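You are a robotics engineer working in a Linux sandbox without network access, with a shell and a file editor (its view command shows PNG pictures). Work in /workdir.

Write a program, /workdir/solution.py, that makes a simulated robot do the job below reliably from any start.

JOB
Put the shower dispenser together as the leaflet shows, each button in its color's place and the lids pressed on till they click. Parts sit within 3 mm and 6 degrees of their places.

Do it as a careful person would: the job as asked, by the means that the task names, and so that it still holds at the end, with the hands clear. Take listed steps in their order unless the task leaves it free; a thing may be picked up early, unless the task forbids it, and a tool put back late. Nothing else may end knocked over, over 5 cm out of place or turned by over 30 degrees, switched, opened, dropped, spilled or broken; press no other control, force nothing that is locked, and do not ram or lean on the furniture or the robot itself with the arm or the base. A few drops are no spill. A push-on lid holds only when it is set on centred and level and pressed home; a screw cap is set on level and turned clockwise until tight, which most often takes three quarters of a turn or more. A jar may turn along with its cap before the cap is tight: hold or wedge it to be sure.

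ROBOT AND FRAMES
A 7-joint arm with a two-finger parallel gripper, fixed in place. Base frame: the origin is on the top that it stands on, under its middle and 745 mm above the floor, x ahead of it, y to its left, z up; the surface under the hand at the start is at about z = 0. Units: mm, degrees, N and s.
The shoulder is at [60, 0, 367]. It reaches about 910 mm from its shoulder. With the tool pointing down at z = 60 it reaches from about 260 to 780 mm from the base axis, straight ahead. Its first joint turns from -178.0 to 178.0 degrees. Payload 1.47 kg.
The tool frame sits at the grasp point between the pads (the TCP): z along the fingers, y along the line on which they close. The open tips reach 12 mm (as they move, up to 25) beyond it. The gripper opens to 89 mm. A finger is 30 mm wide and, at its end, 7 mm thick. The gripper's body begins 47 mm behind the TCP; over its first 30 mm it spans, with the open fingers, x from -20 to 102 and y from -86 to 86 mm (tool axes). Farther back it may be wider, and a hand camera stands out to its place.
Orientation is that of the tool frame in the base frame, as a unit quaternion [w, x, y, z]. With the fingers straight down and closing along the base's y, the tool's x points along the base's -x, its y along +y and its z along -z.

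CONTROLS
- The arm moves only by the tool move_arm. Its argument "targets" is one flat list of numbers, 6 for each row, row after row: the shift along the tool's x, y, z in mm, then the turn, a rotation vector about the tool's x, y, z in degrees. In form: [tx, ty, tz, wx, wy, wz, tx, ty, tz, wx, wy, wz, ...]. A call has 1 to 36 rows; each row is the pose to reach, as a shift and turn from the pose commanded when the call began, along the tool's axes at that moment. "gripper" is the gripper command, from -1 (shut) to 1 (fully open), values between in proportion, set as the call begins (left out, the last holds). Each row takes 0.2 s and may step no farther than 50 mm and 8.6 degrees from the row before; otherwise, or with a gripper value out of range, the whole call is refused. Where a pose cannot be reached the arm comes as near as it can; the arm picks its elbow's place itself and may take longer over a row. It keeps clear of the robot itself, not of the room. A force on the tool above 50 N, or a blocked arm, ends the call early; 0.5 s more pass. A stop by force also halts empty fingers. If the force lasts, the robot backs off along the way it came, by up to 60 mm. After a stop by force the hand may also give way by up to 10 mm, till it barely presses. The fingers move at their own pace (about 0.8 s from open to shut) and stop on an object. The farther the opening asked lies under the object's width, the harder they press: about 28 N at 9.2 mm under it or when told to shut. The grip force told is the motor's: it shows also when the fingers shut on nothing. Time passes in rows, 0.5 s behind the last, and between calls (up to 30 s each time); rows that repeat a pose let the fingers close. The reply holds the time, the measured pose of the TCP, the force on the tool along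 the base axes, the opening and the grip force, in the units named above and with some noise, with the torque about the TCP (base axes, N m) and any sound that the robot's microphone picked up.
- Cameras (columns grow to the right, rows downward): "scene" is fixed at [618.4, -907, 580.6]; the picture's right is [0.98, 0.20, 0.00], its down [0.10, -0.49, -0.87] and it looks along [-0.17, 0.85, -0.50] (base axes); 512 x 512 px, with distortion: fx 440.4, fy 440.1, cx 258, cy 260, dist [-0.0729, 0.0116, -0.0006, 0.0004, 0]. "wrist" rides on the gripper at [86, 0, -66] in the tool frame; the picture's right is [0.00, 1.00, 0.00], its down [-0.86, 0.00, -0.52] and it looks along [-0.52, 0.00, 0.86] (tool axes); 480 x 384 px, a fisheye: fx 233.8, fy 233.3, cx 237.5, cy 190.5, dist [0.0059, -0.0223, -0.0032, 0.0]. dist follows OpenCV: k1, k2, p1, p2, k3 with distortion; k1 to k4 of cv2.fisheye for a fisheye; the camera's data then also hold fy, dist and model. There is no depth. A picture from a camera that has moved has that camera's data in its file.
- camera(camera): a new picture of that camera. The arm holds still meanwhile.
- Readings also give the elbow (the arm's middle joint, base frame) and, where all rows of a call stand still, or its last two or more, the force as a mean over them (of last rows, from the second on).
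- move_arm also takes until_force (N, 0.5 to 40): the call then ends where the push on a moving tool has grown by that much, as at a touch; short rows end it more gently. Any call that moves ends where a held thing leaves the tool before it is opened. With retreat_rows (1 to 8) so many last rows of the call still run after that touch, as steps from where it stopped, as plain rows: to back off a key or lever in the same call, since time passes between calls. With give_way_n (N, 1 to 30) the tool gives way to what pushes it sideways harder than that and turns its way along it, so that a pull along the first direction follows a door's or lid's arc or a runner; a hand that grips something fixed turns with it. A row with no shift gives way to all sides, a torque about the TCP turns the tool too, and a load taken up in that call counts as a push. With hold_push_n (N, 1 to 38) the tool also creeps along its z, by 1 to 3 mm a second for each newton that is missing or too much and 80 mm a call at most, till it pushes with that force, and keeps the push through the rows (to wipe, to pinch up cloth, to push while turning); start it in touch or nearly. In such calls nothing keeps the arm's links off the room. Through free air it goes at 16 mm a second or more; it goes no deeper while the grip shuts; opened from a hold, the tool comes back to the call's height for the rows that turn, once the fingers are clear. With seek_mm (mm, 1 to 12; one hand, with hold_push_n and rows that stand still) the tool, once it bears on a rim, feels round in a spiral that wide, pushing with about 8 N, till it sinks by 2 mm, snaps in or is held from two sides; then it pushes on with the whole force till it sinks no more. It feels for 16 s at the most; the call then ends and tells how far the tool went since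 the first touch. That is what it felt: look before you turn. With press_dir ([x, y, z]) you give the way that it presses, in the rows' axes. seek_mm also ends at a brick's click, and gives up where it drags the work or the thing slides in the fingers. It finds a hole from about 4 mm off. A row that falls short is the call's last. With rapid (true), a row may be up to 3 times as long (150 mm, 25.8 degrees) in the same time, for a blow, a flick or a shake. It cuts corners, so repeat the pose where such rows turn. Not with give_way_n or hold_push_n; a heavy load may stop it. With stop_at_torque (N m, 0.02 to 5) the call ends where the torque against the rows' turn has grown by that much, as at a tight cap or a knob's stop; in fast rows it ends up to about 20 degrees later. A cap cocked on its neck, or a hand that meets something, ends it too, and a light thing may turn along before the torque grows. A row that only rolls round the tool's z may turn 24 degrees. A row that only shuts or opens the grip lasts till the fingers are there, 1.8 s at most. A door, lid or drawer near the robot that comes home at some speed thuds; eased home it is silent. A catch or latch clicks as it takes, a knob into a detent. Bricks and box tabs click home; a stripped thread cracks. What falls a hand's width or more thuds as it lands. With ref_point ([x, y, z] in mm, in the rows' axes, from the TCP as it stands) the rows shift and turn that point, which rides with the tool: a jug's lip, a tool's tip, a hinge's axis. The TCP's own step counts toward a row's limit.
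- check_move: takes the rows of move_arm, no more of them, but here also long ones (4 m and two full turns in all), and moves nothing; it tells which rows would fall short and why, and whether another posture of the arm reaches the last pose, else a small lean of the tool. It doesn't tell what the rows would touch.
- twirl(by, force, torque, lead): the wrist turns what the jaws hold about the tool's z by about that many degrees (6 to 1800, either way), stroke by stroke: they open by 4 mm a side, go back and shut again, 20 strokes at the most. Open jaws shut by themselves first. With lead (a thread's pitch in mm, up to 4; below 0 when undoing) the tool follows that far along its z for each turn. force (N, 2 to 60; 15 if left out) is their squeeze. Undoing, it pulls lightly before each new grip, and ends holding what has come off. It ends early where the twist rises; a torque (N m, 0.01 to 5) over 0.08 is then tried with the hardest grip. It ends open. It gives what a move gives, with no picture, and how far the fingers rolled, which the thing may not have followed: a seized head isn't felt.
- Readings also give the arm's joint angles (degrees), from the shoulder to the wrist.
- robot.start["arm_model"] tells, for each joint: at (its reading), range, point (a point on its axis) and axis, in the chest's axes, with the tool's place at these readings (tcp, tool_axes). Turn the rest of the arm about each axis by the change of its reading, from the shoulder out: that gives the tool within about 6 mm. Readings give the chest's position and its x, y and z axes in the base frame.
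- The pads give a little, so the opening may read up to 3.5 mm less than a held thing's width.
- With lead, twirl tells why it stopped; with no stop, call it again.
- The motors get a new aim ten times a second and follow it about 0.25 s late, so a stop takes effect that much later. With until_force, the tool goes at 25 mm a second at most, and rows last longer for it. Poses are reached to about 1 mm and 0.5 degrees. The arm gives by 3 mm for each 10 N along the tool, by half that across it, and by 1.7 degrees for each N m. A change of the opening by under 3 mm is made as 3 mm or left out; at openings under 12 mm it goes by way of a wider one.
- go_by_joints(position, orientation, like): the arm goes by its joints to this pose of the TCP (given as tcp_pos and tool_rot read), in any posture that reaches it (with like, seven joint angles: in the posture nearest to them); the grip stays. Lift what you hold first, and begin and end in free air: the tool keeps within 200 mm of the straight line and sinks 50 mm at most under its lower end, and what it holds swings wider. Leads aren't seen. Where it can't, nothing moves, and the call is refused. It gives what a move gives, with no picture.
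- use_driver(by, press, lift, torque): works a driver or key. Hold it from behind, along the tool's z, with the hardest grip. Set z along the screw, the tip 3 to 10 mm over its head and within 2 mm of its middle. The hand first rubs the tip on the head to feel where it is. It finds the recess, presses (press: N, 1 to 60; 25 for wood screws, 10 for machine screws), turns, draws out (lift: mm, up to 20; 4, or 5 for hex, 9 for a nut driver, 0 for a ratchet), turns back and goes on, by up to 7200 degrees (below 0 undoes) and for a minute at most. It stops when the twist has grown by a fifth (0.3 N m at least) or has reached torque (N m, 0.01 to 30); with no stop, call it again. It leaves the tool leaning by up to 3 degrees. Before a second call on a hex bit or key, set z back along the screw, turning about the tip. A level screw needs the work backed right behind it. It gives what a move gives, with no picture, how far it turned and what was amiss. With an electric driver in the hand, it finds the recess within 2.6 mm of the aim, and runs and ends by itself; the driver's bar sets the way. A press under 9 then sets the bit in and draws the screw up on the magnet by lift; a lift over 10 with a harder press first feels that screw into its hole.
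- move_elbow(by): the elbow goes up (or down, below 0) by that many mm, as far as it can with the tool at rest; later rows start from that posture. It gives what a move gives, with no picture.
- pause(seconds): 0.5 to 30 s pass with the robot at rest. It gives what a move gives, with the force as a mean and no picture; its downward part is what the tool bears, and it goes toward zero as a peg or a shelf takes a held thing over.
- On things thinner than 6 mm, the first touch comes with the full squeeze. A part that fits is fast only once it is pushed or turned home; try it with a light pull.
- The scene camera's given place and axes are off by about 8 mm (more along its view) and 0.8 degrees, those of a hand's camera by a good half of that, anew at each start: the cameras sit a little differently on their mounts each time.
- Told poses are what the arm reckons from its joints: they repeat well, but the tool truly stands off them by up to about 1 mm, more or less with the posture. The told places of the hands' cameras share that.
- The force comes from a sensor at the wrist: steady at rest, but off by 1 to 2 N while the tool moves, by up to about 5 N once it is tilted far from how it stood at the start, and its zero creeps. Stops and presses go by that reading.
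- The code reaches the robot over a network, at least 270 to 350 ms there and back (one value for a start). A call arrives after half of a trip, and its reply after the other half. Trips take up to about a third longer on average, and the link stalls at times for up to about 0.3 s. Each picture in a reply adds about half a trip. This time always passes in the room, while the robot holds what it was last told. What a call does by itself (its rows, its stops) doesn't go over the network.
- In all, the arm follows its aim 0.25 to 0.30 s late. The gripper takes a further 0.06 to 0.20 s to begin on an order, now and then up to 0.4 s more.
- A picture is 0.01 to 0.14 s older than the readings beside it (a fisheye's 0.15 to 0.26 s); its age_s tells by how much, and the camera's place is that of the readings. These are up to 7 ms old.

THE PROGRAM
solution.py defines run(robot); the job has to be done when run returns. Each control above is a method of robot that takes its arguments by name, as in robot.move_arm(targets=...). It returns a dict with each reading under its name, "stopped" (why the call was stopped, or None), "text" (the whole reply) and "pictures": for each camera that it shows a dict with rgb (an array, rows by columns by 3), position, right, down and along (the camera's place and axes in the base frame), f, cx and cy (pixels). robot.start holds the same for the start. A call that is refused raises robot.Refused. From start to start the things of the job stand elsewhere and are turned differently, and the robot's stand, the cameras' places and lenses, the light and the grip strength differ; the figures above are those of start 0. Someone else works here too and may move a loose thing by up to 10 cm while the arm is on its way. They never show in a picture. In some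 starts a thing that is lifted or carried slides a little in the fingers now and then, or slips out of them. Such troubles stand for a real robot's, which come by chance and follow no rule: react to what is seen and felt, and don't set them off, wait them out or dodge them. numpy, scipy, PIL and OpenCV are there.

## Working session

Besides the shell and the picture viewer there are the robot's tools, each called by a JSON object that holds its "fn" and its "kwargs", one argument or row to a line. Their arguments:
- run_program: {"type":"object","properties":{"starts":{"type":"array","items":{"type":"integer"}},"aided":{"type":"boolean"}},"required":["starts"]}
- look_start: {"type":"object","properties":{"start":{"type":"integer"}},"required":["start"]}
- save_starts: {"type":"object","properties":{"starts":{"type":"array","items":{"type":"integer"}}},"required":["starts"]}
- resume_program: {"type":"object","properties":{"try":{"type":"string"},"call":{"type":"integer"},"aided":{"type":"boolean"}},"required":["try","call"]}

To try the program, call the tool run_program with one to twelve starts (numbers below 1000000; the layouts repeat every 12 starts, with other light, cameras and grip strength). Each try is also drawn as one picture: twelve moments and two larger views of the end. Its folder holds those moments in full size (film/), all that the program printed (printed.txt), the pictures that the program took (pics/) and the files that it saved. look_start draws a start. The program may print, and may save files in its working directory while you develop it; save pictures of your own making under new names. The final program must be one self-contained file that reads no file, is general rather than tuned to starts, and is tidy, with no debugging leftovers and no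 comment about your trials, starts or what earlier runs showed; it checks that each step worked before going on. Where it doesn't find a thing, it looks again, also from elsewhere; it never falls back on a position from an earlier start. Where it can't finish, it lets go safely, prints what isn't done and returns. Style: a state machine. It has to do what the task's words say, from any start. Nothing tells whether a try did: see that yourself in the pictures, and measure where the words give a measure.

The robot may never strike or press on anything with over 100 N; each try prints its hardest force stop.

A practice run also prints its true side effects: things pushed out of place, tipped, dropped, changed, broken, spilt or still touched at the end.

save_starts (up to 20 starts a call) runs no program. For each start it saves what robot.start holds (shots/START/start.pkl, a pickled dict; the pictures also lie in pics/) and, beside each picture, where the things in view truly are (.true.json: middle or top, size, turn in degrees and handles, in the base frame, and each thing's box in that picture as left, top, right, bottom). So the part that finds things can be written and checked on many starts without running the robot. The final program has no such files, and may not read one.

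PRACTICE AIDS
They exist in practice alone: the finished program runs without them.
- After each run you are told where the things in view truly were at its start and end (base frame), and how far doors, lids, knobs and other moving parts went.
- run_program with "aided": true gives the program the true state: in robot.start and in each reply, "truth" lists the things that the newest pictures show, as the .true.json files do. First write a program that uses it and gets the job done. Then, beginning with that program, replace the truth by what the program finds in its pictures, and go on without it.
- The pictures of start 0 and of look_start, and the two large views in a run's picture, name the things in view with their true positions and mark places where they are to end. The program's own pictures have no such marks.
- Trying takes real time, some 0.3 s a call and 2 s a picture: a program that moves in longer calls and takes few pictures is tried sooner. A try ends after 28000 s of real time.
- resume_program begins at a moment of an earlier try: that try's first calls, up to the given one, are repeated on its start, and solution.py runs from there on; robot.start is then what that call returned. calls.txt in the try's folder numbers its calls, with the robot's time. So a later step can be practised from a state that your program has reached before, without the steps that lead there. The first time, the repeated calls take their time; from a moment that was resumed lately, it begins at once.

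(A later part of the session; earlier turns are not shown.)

```bash
cd /workdir && cat src/g_fit.py src/h_find.py src/i_grasp.py
```

```text
# ---------------------------------------------------------------- fitting shapes to edges

ON_TABLE = np.array([10.0, 10.0, 0.4, 0.15, 0.15, 15.0])
MOUNT_SPREAD = np.array([4.0, 4.0, 7.0, 0.5, 0.5, 0.5, 1.0])
VIEW_SPREAD = np.array([0.3, 0.3, 0.3, 0.05, 0.05, 0.05])
WIDE_REACHES = (8, 6, 4, 3, 2, 1.5)


class Marks:
    """The edges found in a picture, within `reach` pixels of where a shape's own edges should show."""

    def __init__(self, view, shape, pose, reach, solids=()):
        eye = pose.to_local(view.eye)
        points, facing, contour = shape.outline(eye)
        shown = np.flatnonzero(facing)
        shown = shown[~sight_blocked(shape.point[shown], eye, shape.opaque, -0.15)]
        shown = shown[view.sees(pose.to_world(points[shown]), solids, grow=1.5)]
        pixels = view.project(pose.to_world(points[shown]))
        along = view.project(pose.to_world(points[shown] + shape.tangent[shown])) - pixels
        normal = unit(along)[:, ::-1] * [1, -1]
        keep = (norm(along) > 0.25 * view.focal[0] / norm(points[shown] - eye)) & view.in_frame(pixels, reach + 3)
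        keep &= ~self._crowded(pixels, normal, shape.edge[shown], contour[shown])
        self.view, self.index = view, shown[keep]
        self.points, self.normal, self.contour = points[self.index], normal[keep], contour[self.index]
        self.offset, self.strength, self.contrast = self._search(view.smooth, pixels[keep], self.normal, reach)
        self.found = pixels[keep] + self.normal * self.offset[:, None]

    @staticmethod
    def _crowded(pixels, normal, edge, contour):
        """Marks too close beside another edge to be told from it; a contour prevails over a crease."""
        crowded = np.zeros(len(pixels), bool)
        a, b = cKDTree(pixels).query_pairs(5.0, output_type="ndarray").T
        gap = np.abs(((pixels[a] - pixels[b]) * normal[a]).sum(1))
        beside = (edge[a] != edge[b]) & (np.abs((normal[a] * normal[b]).sum(1)) > 0.8) & (gap < 2.5)
        crowded[a[beside & ~contour[a]]] = crowded[b[beside & ~contour[b]]] = True
        return crowded

    @staticmethod
    def _search(image, pixels, normal, reach):
        steps = np.arange(-reach - 2, reach + 2.01, 0.25)
        line = pixels[:, None] + normal[:, None] * steps[:, None]
        aside = (normal[:, ::-1] * [1, -1])[:, None]
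        profile = sum(sample(image, line + k * aside, cv2.INTER_CUBIC) for k in (-1, 0, 1)) / 3
        slope, steps = norm(profile[:, 4:] - profile[:, :-4]), steps[2:-2]
        peaks = (slope[:, 1:-1] >= slope[:, :-2]) & (slope[:, 1:-1] > slope[:, 2:]) & (np.abs(steps[1:-1]) <= reach)
        merit = peaks * slope[:, 1:-1] * np.exp(-1.1 * (steps[1:-1] / reach) ** 2)
        rows, best = np.arange(len(pixels))[:, None], merit.argmax(1)[:, None] + 1
        window = np.clip(best + np.arange(-5, 6), 0, len(steps) - 1)
        weight = np.maximum(slope[rows, window] - 0.5 * slope[rows, best], 0) + 1e-9
        sides = profile[rows, np.clip(best + [-5, 9], 0, len(steps) + 3)].mean(-1) + 10
        strength = slope[rows, best][:, 0] / (sides.mean(1) + 30) * (merit.max(1) > 0)
        return (weight * steps[window]).sum(1) / weight.sum(1), strength, (sides[:, 1] - sides[:, 0]) / sides.sum(1)

    @property
    def weight(self):
        return np.clip((self.strength - 0.04) / 0.2, 0, 1)

    @property
    def agreement(self):
        """Per mark, from 0 to 1: how clearly an edge shows right where it should."""
        miss = self.offset + self.view.mount[6] * self.contrast
        return np.clip((self.strength - 0.03) / 0.09, 0, 1) * np.exp(-0.5 * (miss / 0.9) ** 2)

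    def linearise(self, pose, camera, spill):
        """Residuals in pixels, their gradients by the marks' places, and those places."""
        world = pose.to_world(self.points)
        moved = self.view.project(world[:, None] + np.vstack([np.zeros(3), 0.1 * np.eye(3)]), camera)
        across = ((moved - self.found[:, None]) * self.normal[:, None]).sum(-1)
        return across[:, 0] - spill * self.contrast, (across[:, 1:] - across[:, :1]) / 0.1, world


def twist_gradient(gradient, world, frame):
    """Gradients by a shift and a turn of points along the axes of a frame."""
    local = gradient @ frame.R
    return np.hstack([local, np.radians(np.cross(frame.to_local(world), local))])


def agreement(shape, pose, views, solids=()):
    """The share of a shape's visible contours that show in the pictures, and how many marks there are."""
    marks = [Marks(view, shape, pose, 2.0, solids) for view in views]
    values = np.concatenate([m.agreement[m.contour] for m in marks])
    return values.sum() / (len(values) + 3), len(values)


def fit(shape, pose, views, solids=(), spread=ON_TABLE, frame=None, reaches=(4, 3, 2, 1.5), calibrate=False):
    """The pose that lays a shape's edges best on those in the pictures.

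    It may shift and turn along the axes of `frame` by about `spread`. With `calibrate` the
    camera's mount is fitted too, and set in the views."""
    frame = frame or Pose(pose.to_world(shape.middle) * [1, 1, 0])
    relative, mount = frame.inv() @ pose, views[0].mount
    prior = np.concatenate([np.zeros(6), mount * (not calibrate), np.zeros(6 * len(views))])
    spreads = np.concatenate([spread, MOUNT_SPREAD if calibrate else [1e-3] * 6 + [0.2],
                              np.tile(VIEW_SPREAD if len(views) > 1 else [1e-3] * 6, len(views))])
    x = np.concatenate([np.zeros(6), mount, np.zeros(6 * len(views))])
    for reach in reaches:
        marks = [Marks(view, shape, frame.nudged(x[:6]) @ relative, reach, solids) for view in views]
        for _ in range(3):
            moved = frame.nudged(x[:6])
            matrix, vector = np.diag(spreads ** -2.0), (x - prior) / spreads ** 2
            for k, mark in enumerate(marks):
                columns = np.r_[0:13, 13 + 6 * k:19 + 6 * k]
                camera = mark.view.told.nudged(x[6:12]).nudged(x[columns[13:]])
                residual, gradient, world = mark.linearise(moved @ relative, camera, x[12])
                by_camera = -twist_gradient(gradient, world, camera)
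                J = np.hstack([twist_gradient(gradient, world, moved), by_camera, -mark.contrast[:, None], by_camera])
                weight = mark.weight / (1 + (residual / (0.4 * reach)) ** 2) ** 2
                matrix[np.ix_(columns, columns)] += J.T @ (J * weight[:, None])
                vector[columns] += J.T @ (weight * residual)
            x = x - np.linalg.solve(matrix, vector)
        if calibrate:
            for view in views:
                view.set_mount(x[6:13])
    return frame.nudged(x[:6]) @ relative


# ---------------------------------------------------------------- finding things

KIT = (PUMP, BUTTON, CHAMBER, LID)


def clearest(views, point, solids, count):
    """The pictures that show a point on the table from nearest by."""
    around = point + grid([-25, 25], [-25, 25], [15])
    showing = [view for view in views if view.sees(around, solids).mean() > 0.7]
    return sorted(showing, key=lambda view: norm((view.eye - point) * [1.5, 1.5, 1]))[:count]


class Patch:
    """A picture laid flat around a spot on the table, to try silhouettes on."""

    CELL, LEVEL, SIZE, SLIDE = 1.5, 20.0, 200, 16

    def __init__(self, view, spot, solids):
        self.eye, self.spot = view.eye, spot
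        axis = (np.arange(self.SIZE) - self.SIZE / 2) * self.CELL
        points = grid(axis, axis, [self.LEVEL]) + [*spot[:2], 0]
        seen = view.sees(points[::2], solids, grow=1.0).repeat(2)
        foreign, vivid = view.sample(view.foreign, points), view.sample(view.vivid, points)
        self.evidence = [(np.where(seen, value - 0.6, -0.03)).astype(np.float32).reshape(self.SIZE, -1)
                         for value in (foreign - vivid, 0.55 * foreign + 0.45 * vivid - 0.35 * (foreign - vivid))]

    def scores(self, shape, pose):
        """The area in mm^2 that speaks for the shape's silhouette, for small shifts of the pose."""
        corners = pose.to_world(shape.corners)
        flat = self.eye[:2] + (corners - self.eye)[:, :2] * (self.LEVEL - self.eye[2]) / (corners[:, 2:] - self.eye[2])
        pixels = np.clip((flat - self.spot[:2]) / self.CELL + self.SIZE / 2, self.SLIDE, self.SIZE - self.SLIDE - 2)
        low, high = pixels.min(0).astype(int), pixels.max(0).astype(int) + 2
        mask = np.zeros(high - low, np.float32)
        for box in ((pixels - low)[:, ::-1] * 16).astype(np.int32).reshape(-1, 8, 2):
            cv2.fillConvexPoly(mask, cv2.convexHull(box), 1.0, cv2.LINE_4, 4)
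        (r0, c0), (r1, c1) = low - self.SLIDE, high + self.SLIDE
        return cv2.matchTemplate(self.evidence[shape is BUTTON][r0:r1, c0:c1], mask, cv2.TM_CCORR) * self.CELL ** 2


def guesses(patches, shape, rest):
    """The best poses of a shape in one of its rests, one for each quarter turn, with their scores."""
    found, spot = [], patches[0].spot
    for yaw in range(0, 360 // (shape.symmetry if rest == 0 else 1), 10):
        pose = shape.resting(rest, spot[0], spot[1], yaw)
        scores = sum(patch.scores(shape, pose) for patch in patches) / len(patches)
        shift = (np.array(np.unravel_index(scores.argmax(), scores.shape)) - Patch.SLIDE) * Patch.CELL
        found.append((float(scores.max()), pose.shifted([*shift, 0])))
    best = int(np.argmax([score for score, _ in found]))
    quarters = [[found[(best + quarter + k) % len(found)] for k in (-1, 0, 1)] for quarter in range(0, len(found), 9)]
    return [max(quarter, key=lambda guess: guess[0]) for quarter in quarters]


def hue(pairs):
    """The direction of the strong colour at some points, from (view, points) pairs; None if there is none."""
    weights = np.concatenate([view.sample(view.vivid, points) for view, points in pairs])
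    chroma = np.concatenate([view.sample(view.chroma, points)[:, :2] for view, points in pairs])
    return unit(weights @ (chroma - [0.15, 0])) if weights.mean() > 0.1 else None


def detail(shape, pose, views, solids=()):
    """How well a shape's signs show as they should, per picture; below 0 if they speak against the pose."""
    total = 0.0
    for view, (normal, line, aside, stands_out) in itertools.product(views, shape.signs):
        sight = pose.to_local(view.eye) - line.mean(0)
        lines = pose.to_world([line, line + aside, line - aside])
        if unit(sight) @ normal > 0.25 and view.sees(np.vstack(lines), solids, grow=1.0).all():
            tones = np.log(view.sample(view.smooth, lines) + 8).mean(1)
            contrast = np.clip((norm(tones[1:] - tones[0]).min() - 0.32) / 0.12, -1, 1)
            total += (contrast if stands_out else -contrast) * min(unit(sight) @ normal * 400 / norm(sight), 1)
    return total / len(views)


class Part:
    """A loose part; `seat` is set if it lies astray on the stand, close to that seat."""

    def __init__(self, shape, pose, seat=None):
        self.shape, self.pose, self.seat = shape, pose, seat
        self.hue = seat and seat.hue
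        self.examined = bool(seat)

    @property
    def spot(self):
        return self.pose.to_world(self.shape.middle) * [1, 1, 0]


def recognise(spot, views, solids, shapes=KIT):
    """The part that lies near a spot on the table, or None."""
    views = clearest(views, spot, solids, 3)
    if not views:
        return None
    patches = [Patch(view, spot, solids) for view in views]
    around = spot + grid(np.linspace(-20, 20, 9), np.linspace(-20, 20, 9), [10])
    vivid = np.mean([view.sample(view.vivid, around) for view in views])
    shapes = [shape for shape in shapes if (vivid > 0.02 if shape is BUTTON else vivid < 0.25)]
    trials = [(score * (1.0 if rest == 0 else 0.9), shape, rest, pose) for shape in shapes
              for rest in range(len(shape.rests)) for score, pose in guesses(patches, shape, rest)]
    trials.sort(key=lambda trial: -trial[0])
    best = (0.0, None)
    for _, shape, rest, pose in [trial for trial in trials[:12] if trial[0] > max(0.7 * trials[0][0], 100)]:
        pose = fit(shape, pose, views, solids, reaches=(3, 2, 1.5))
        area = np.mean([patch.scores(shape, pose)[Patch.SLIDE, Patch.SLIDE] for patch in patches])
        share = agreement(shape, pose, views, solids)[0]
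        merit = area * (1.0 + share + 0.2 * detail(shape, pose, views, solids)) * (1.0 if rest == 0 else 0.9)
        if share > 0.35 and area > 0.1 * shape.radius ** 2 and merit > best[0]:
            best = merit, Part(shape, pose)
    part = best[1]
    if part and part.shape is BUTTON:
        inside = part.pose.to_world(grid(np.linspace(-18, 18, 7), [-4, 4], [6, 15, 24]))
        part.hue = hue([(view, inside) for view in views])
        return None if part.hue is None else part
    return part


# ---------------------------------------------------------------- grasps

CARRY_HEIGHT = 112.0
# Leans of the fingers in degrees, each with how far the tips reach past the middle of the gripped faces.
LEANS = [(lean, 8) for lean in range(-60, 61, 15)] + [(-45, -3), (45, -3)]


class Grasp:
    """A way to hold a shape: the tool's pose in the shape's frame and the width between the pads."""

    def __init__(self, shape, tool, width):
        self.shape, self.tool, self.width = shape, tool, width
        self.load = shape, tool.inv()

    @property
    def seats(self):
        """Whether the part can go into its seat in this grasp."""
        return self.tool.R[2, 2] < -0.8 and (abs(self.tool.R[0, 1]) > 0.9 or self.shape in (CHAMBER, LID))


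def grasps(shape, pose):
    """Grasps on a shape as it lies, from above and leaning about the line on which the fingers close."""
    for axis, box in shape.grips:
        if abs(pose.R[2, axis]) > 0.2:
            continue
        corners = pose.to_world(box_corners(box))
        width, top = box[2 * axis + 1] - box[2 * axis], corners[:, 2].max()
        for sign, (lean, beyond) in itertools.product((1, -1), LEANS):
            closing = sign * pose.R[:, axis]
            down = unit(closing * closing[2] - Z)
            R = np.stack([np.cross(closing, down), closing, down], 1) @ rot(1, lean)
            tips = corners.mean(0)
            tips[2] = max(top - shape.depth, min(corners[:, 2].min(), 4.0), 4 + 15.7 * abs(R[2, 0]))
            tips += R[:, 2] * [beyond, beyond, 0]
            tool = Pose(tips - R[:, 2] * finger_reach(width), R)
            yield Grasp(shape, pose.inv() @ tool, width)


class Access:
    """A straight way in to a tool pose, from a hover pose that the arm can travel to.

    `exit` is the step out for each mm of height, and the height of the hover pose."""

    def __init__(self, tool, hover, opening, goals, cost):
        self.tool, self.hover, self.opening, self.goals, self.cost = tool, hover, opening, goals, cost
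        self.exit = (hover.p - tool.p) / (hover.p - tool.p)[2], hover.p[2]


def lowest_point(tool, opening, load):
    boxes = [(tool, box) for box in [*finger_boxes(opening), *FITTINGS]]
    if load:
        boxes += [(tool @ load[1], box) for box in load[0].bulk]
    return min(frame.to_world(box_corners(box))[:, 2].min() for frame, box in boxes)


def access(pose, grasp, obstacles, travel, seat=None):
    """The best way to bring the hand to a grasp on a part at some pose and away again, or None.

    The hover pose is clear of the `travel` obstacles. Into a seat, the way is straight down."""
    tool = pose @ grasp.tool
    rise = (seat.hover if seat else CARRY_HEIGHT + 8) - lowest_point(tool, grasp.width, grasp.load)
    for gap in (16.0, 10.0, 6.0):
        opening = min(grasp.width + gap, Arm.WIDE)
        room = min(obstacles.tool_clearance([tool], width) for width in (opening, grasp.width))
        if room > 0:
            break
    else:
        return None
    inner = obstacles.reach(tool)
    if not inner:
        return None
    best = None
    for way in [Z, tool.R[:, 2] / tool.R[2, 2]] if tool.R[2, 2] > -0.99 and not seat else [Z]:
        line = [tool.shifted(way * height) for height in np.linspace(0, rise, 12)]
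        if obstacles.tool_clearance(line, opening) < 0:
            continue
        if not seat and obstacles.tool_clearance(line[1:], grasp.width, grasp.load) < -2:
            continue
        if travel.tool_clearance(line[-1:], opening, grasp.load) < 2:
            continue
        goals = [(outer[0][0], (cost + outer[0][1]) / 2) for q, cost in inner for outer in [travel.reach(line[-1], q)] if outer]
        if goals:
            goals.sort(key=lambda goal: goal[1])
            cost = goals[0][1] + (16 - gap) / 5 + max(6 - room, 0) / 3 + (np.arccos(np.clip(-tool.R[2, 2], -1, 1)) / 0.45) ** 2
            if best is None or cost < best.cost:
                best = Access(tool, line[-1], opening, goals, cost)
    return best


class Planner:
    """Chooses grasps, and resting places for changing a grasp, in a scene."""

    REGRASP_COST = 7.0

    def __init__(self, scene, part, margin):
        self.scene, self.part, self.shape = scene, part, part.shape
        self.near = scene.obstacles(part, margin=margin)
        self.travel = scene.obstacles(part, CARRY_HEIGHT, margin)

    def access(self, pose, grasp, seat=None):
        """A way in, dearer for each time that one like it has failed."""
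        way = access(pose, grasp, self.near, self.travel, seat)
        if way:
            way.cost += 8.0 * sum(max(way.tool.gap(tool)) < 12 for tool in self.scene.failed)
        return way

    def picks(self, pose):
        """The grasps within reach on the part at some pose, with their ways in, the easiest first."""
        seat = self.part.seat if pose is self.part.pose else None
        found = [(grasp, self.access(pose, grasp, seat)) for grasp in grasps(self.shape, pose)]
        return sorted([pair for pair in found if pair[1]], key=lambda pair: pair[1].cost)

    def seating(self, grasp, seat):
        """The best way into a seat with a grasp, as the seated pose and its access, or None."""
        found = []
        for quarter in range(self.shape.symmetry if grasp.seats else 0):
            pose = self.scene.stand @ seat.local @ Pose.flat(0, 0, 90 * quarter)
            way = self.access(pose, grasp, seat)
            if way:
                way.cost += 1.0 + way.tool.R[:, 0] @ self.scene.stand.R[:, 1]
                found.append((pose, way))
        return min(found, key=lambda pair: pair[1].cost, default=None)

    def direct(self, pose, seats, picks=None):
        """Ways to take the part from a pose straight to a seat: cost, grasp, way in and seat."""
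        found = []
        for grasp, way in [pair for pair in (self.picks(pose) if picks is None else picks) if pair[0].seats][:5]:
            options = [(self.seating(grasp, seat), seat) for seat in seats]
            found += [(way.cost + option[1].cost, grasp, way, seat) for option, seat in options if option]
        return sorted(found, key=lambda plan: plan[0])

    def clearings(self):
        """A few well separated spots with room around them, in easy reach."""
        table = self.scene.table
        spots = grid(np.arange(-400, 700, 20), np.arange(-640, 641, 20), [25.0])
        reach, bearing = norm(spots[:, :2] - SHOULDER[:2]), np.arctan2(spots[:, 1], spots[:, 0] - SHOULDER[0])
        spots = spots[(reach > 270) & (reach < 590) & (np.abs(bearing) < 1.85) & (table.inset(spots) > 110)]
        room = np.min([box_distance(pose.to_local(spots), boxes) - (50 if boxes[:, 5].max() > 100 else 0)
                       for pose, boxes in self.scene.fixtures() + self.scene.others(self.part)], 0)
        merit = np.where(room > 50, np.minimum(room, 130) - 0.04 * norm(spots - self.scene.stand.p), -np.inf)
        found = []
        while len(found) < 3 and merit.max(initial=-np.inf) > -np.inf:
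            found.append(spots[merit.argmax()])
            merit[norm(spots - found[-1]) < 120] = -np.inf
        return found

    def staging(self, grasp, seats):
        """Where to set the part down from a grasp so that it is nearest to going in: cost, pose and access."""
        upright = sorted(range(len(self.shape.rests)), key=lambda rest: -round(self.shape.rests[rest][2, 2]))
        for rest in upright:
            R = self.shape.rests[rest] @ grasp.tool.R
            if abs(R[2, 1]) > 0.1 or R[2, 2] > -0.45:
                continue
            for spot in self.clearings():
                poses = [self.shape.resting(rest, spot[0], spot[1], yaw) for yaw in range(0, 360, 45)]
                ways = [(pose, self.access(pose, grasp)) for pose in poses]
                for pose, way in sorted([pair for pair in ways if pair[1]], key=lambda pair: pair[1].cost)[:4]:
                    onward = self.direct(pose, seats) if rest == 0 and seats else []
                    if onward or rest or not seats:
                        turns = 1 - round(self.shape.rests[rest][2, 2])
                        return way.cost + self.REGRASP_COST * (1 + 3 * turns) + (onward[0][0] if onward else 0), pose, way
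        return None

    def plans(self, seats):
        """Ways to begin with the part, the best first: cost, grasp, way in, and a seat or None for a regrasp."""
        picks = self.picks(self.part.pose)
        found = self.direct(self.part.pose, seats, picks)
        if not found or found[0][0] > self.REGRASP_COST + 3:
            for grasp, way in picks[:3] if self.part.pose.R[2, 2] > 0.9 else picks:
                staged = self.staging(grasp, seats)
                found += [(way.cost + staged[0], grasp, way, None)] if staged else []
        return sorted(found, key=lambda plan: plan[0])
```

```bash
cd /workdir && cat src/j_scene.py
```

```text
# ---------------------------------------------------------------- what is where

ON_STAND = np.array([1.5, 1.5, 2.0, 1.0, 1.0, 2.0])
ASTRAY = np.array([4.0, 4.0, 4.0, 6.0, 6.0, 8.0])
GROUND = np.array([[-3000, 3000, -3000, 3000, -100, 0]], float)


class Seat:
    """A part's place on the stand. The part first meets its guides `entry` mm above it.

    It is brought there at the height `hover`, pushed home with `press` N at most, and lowered
    no farther than to `stop` mm above it."""

    def __init__(self, shape, bay, y, z, entry, hover, press, stop):
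        self.shape, self.bay, self.entry, self.hover, self.press, self.stop = shape, bay, entry, hover, press, stop
        self.local = Pose((BAYS[bay], y, z))
        self.hue = None
        self.filled = self.clicked = False

    def tipped(self, angle):
        """The part's pose on the stand when the pump of its bay tips forward."""
        hinge = Pose((BAYS[self.bay], SEAT_Y - 20, SEAT_Z))
        return hinge @ Pose(R=rot(0, angle)) @ hinge.inv() @ self.local

    def strays(self):
        """Poses on the stand in which the part may have come to rest beside its place."""
        if self.shape is BUTTON:
            return [self.tipped(angle) for angle in (15, 26, 37, 48)] + [self.local.shifted(self.entry * Z)]
        yaws = (0, 22, 45, -22) if self.shape is LID else (0, 15, -15)
        return [self.local @ Pose.flat(x, y, yaw, min(self.entry, 8))
                for x, y, yaw in grid([0, -8, 8], [0, -8, 8], yaws)] + [self.local.shifted(self.entry * Z)]

    def takes(self, part, seats):
        if part.shape is not self.shape or part.hue is None:
            return part.shape is self.shape
        return self is max((seat for seat in seats if seat.hue is not None), key=lambda seat: seat.hue @ part.hue)

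    def __str__(self):
        return f"{('left', 'middle', 'right')[self.bay]} {self.shape.name}"


class Scene:
    """The table, the stand with its seats in the leaflet's order, the leaflet and the loose parts."""

    def __init__(self):
        self.table = TableMap()
        self.views = []
        self.stand = self.leaflet = None
        self.loose = []
        self.failed = []
        self.seats = [Seat(shape, bay, *place) for shape, *place in (
            (PUMP, SEAT_Y, SEAT_Z, 6.0, 140.0, 6.0, -5.0),
            (BUTTON, SEAT_Y - 46.7, SEAT_Z + 6.6, 22.7, 135.0, 1.5, -0.5),
            (CHAMBER, SEAT_Y, SEAT_Z + 34, 36.0, 185.0, 8.0, -5.0),
            (LID, SEAT_Y, SEAT_Z + 117.2, 6.8, 215.0, 26.0, -5.0)) for bay in range(3)]

    @property
    def easel(self):
        return self.leaflet @ LEAFLET_ON_EASEL.inv()

    def built(self):
        return [(self.stand @ seat.local, seat.shape.bulk) for seat in self.seats if seat.filled]

    def fixtures(self):
        solids = [(BASE, MOUNT)]
        if self.leaflet:
            solids += [(self.leaflet, LEAFLET.bulk), (self.easel, EASEL)]
        return solids + ([(self.stand, STAND.bulk), *self.built()] if self.stand else [])

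    def others(self, part=None):
        return [(other.pose, other.shape.bulk) for other in self.loose if other is not part]

    def obstacles(self, without=None, floor=1.0, margin=1.5):
        """Everything but one loose part; until the leaflet and the stand are found, all under their height."""
        solids = [(BASE, GROUND, floor if self.leaflet and self.stand else 290.0)]
        solids += [(pose, boxes, margin) for pose, boxes in self.fixtures() + self.others(without)]
        return Obstacles(solids + [(self.table.frame, self.table.walls(), 0.0)])

    def seats_for(self, part):
        return [seat for seat in self.seats if not seat.filled and seat.takes(part, self.seats)]

    def unmoved(self, shape, pose, least):
        """Whether the stand or the leaflet has been found, and no picture tells against its pose."""
        if not pose:
            return False
        solids = [(BASE, MOUNT)] + (self.built() if self.stand else [])
        views = [view for view in self.views if view.sees(pose.to_world(shape.corners), solids).mean() > 0.6]
        return not views or agreement(shape, fit(shape, pose, views, solids), views, solids)[0] > least

    def refit_stand(self, views):
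        stand = fit(STAND, self.stand, views, [(BASE, MOUNT), *self.built()])
        if agreement(STAND, stand, views, [(BASE, MOUNT), *self.built()])[0] < 0.4:
            raise Setback("the stand is not where it was seen", around(self.stand.p))
        self.stand = stand

    def screens(self, without=None):
        """What hides things on the stand."""
        return [(BASE, MOUNT), (self.stand, STAND.opaque[:3])] + [
            (self.stand @ seat.local, seat.shape.opaque) for seat in self.seats if seat.filled and seat is not without]

    def seated(self, seat, views):
        """How well pictures show a part sitting in a seat, from 0 to 1."""
        target = self.stand @ seat.local
        pose = fit(seat.shape, target, views, self.screens(seat), spread=ON_STAND, frame=target)
        distance, angle = target.gap(pose)
        return agreement(seat.shape, pose, views, self.screens(seat))[0] * (distance < 4 and angle < 5)

    def find_stray(self, seat, views):
        """How well pictures show the part of a seat lying beside its place, and that part."""
        best = (0.0, None)
        for pose in [self.stand @ local for local in seat.strays()]:
            pose = fit(seat.shape, pose, views, self.screens(seat), spread=ASTRAY, frame=pose, reaches=(6, 4, 3, 2, 1.5))
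            if max((self.stand @ seat.local).gap(pose)) > 4:
                share = agreement(seat.shape, pose, views, self.screens(seat))[0]
                best = max(best, (share, Part(seat.shape, pose, seat)), key=lambda trial: trial[0])
        return best

    def review(self, views):
        """Brings up to date which seats are filled and what lies astray on the stand."""
        self.loose = [part for part in self.loose if not part.seat]
        step = self.step()
        for seat in reversed(self.seats):
            covers = [other for other in self.seats if other.filled and other.shape is CHAMBER]
            covers += [part.seat for part in self.loose if part.seat]
            sought = seat.shape is step and any(other.shape is step for other in self.missing())
            if (seat.filled or sought) and not (seat.shape is PUMP and any(other.bay == seat.bay for other in covers)):
                share = self.seated(seat, views)
                stray_share, stray = self.find_stray(seat, views) if share < 0.5 else (0.0, None)
                astray = stray_share > max(share + 0.1, 0.4)
                seat.filled = not astray and share > (0.25 if seat.filled else 0.4)
                seat.clicked &= seat.filled
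                self.loose += [stray] * int(astray)

    def step(self):
        """The shape that the leaflet's current step is about, or None when all is in place."""
        return next((seat.shape for seat in self.seats if not seat.filled), None)

    def missing(self):
        """The free seats for which no part is known to lie anywhere."""
        free = [seat for seat in self.seats if not seat.filled]
        for part in self.loose:
            taken = next((seat for seat in free if seat.takes(part, self.seats)), None)
            free = [seat for seat in free if seat is not taken]
        return free

    def add(self, view):
        self.views.append(view)
        self.table.add(view, self.fixtures())

    def redraw(self, mount):
        self.table.forget()
        for view in self.views:
            view.set_mount(mount)
            self.table.add(view, self.fixtures())

    def footprint(self, pose, boxes, margin):
        near = np.flatnonzero(norm(self.table.points - pose.p) < 400)
        heights = np.array([[0, 0, 0], [0, 0, 15], [0, 0, 30]])
        covered = np.zeros(len(self.table.points), bool)
        covered[near] = box_distance(pose.to_local(self.table.points[near, None] + heights), boxes).min(1) < margin
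        return covered

    def find_leaflet(self):
        self.leaflet, free = None, np.ones(len(self.table.points), bool)
        pose = self.table.match([-205, 205, 0, 130], [-235, 235, -30, 60], free) @ LEAFLET_ON_EASEL
        pose = fit(LEAFLET, pose, self.views, self.fixtures(), reaches=(10, 8, 6, 4, 3, 2))
        self.leaflet = pose if agreement(LEAFLET, pose, self.views, self.fixtures())[0] > 0.3 else None
        return self.leaflet

    def find_stand(self, calibrate):
        """Finds the stand in the overviews, either way round."""
        self.stand, mount = None, self.views[0].mount
        free = ~self.footprint(self.easel, np.array([[-215, 215, 0, 300, 0, 10.0]]), 5)
        rough, best = self.table.match([-120, 120, -65, 65], [-140, 140, -85, 85], free), (0.35, None, mount)
        for yaw in (0, 180):
            pose = rough @ Pose.flat(0, 0, yaw)
            for _ in range(2):
                pose = fit(STAND, pose, self.views, self.fixtures(), reaches=WIDE_REACHES, calibrate=calibrate)
            built = [(pose @ seat.local, seat.shape.bulk) for seat in self.seats if seat.filled]
            share = agreement(STAND, pose, self.views, self.fixtures() + built)[0]
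            best = max(best, (share, pose, self.views[0].mount), key=lambda trial: trial[0])
            for view in self.views:
                view.set_mount(mount)
        _, self.stand, mount = best
        self.redraw(mount)
        return self.stand

    def read_leaflet(self, views):
        """Takes the buttons' colours, from left to right, from the leaflet's plan view."""
        bars = [self.leaflet.to_world(grid(x + np.linspace(-14, 14, 15), [0], np.linspace(34, 54, 11))) for x in PLAN_BARS]
        solids = [solid for solid in self.fixtures() if solid[1] is not EASEL and solid[0] is not self.leaflet]
        views = [view for view in views if view.sees(np.vstack(bars), solids).all()
                 and unit(self.leaflet.to_local(view.eye))[1] < -0.3]
        for view in sorted(views, key=lambda view: norm(view.eye - bars[1][0])):
            hues = [hue([(view, bar)]) for bar in bars]
            if all(h is not None for h in hues) and all(a @ b < 0.8 for a, b in itertools.combinations(hues, 2)):
                for seat in self.seats:
                    seat.hue = hues[seat.bay] if seat.shape is BUTTON else None
                return True
        return False

    def find_parts(self, focus, radius):
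        """Makes out the loose parts anew around a focus, and wherever else the top is covered by something unknown."""
        table = self.table
        cells = [norm(table.points - part.spot).argmin() for part in self.loose]
        self.loose = [part for part, cell in zip(self.loose, cells) if part.seat or not table.looks[cell]
                      or table.covered[cell] > 0.5 and (norm(part.spot - focus) > radius or table.looks[cell] < 2)]
        unknown = (table.covered > 0.5) & (table.looks > 0) & (table.inset(table.points) > 12)
        unknown &= ~self.footprint(self.stand, STAND.bulk[:1], 8) & ~self.footprint(self.easel, EASEL[:1], 8)
        for pose, boxes in self.others():
            unknown &= ~self.footprint(pose, boxes, 14)
        for _ in range(30):
            thickness = cv2.distanceTransform(unknown.reshape(table.shape).astype(np.uint8), cv2.DIST_L2, 5)
            thickness = cv2.blur(thickness, (3, 3)).ravel() * unknown
            if thickness.max() < 1.0 or not self.missing():
                break
            spot = table.points[thickness.argmax()]
            part = recognise(spot, self.views, self.fixtures() + self.others())
            unknown &= norm(table.points - spot) > 18
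            before = self.missing()
            if part and self.obstacles(floor=-50).clearance(part.pose.p[None], part.pose.R[None], part.shape.bulk)[0] > -6:
                self.loose.append(part)
                unknown &= ~self.footprint(part.pose, part.shape.bulk, 14)
                if self.missing() == before:
                    self.loose.pop()
```

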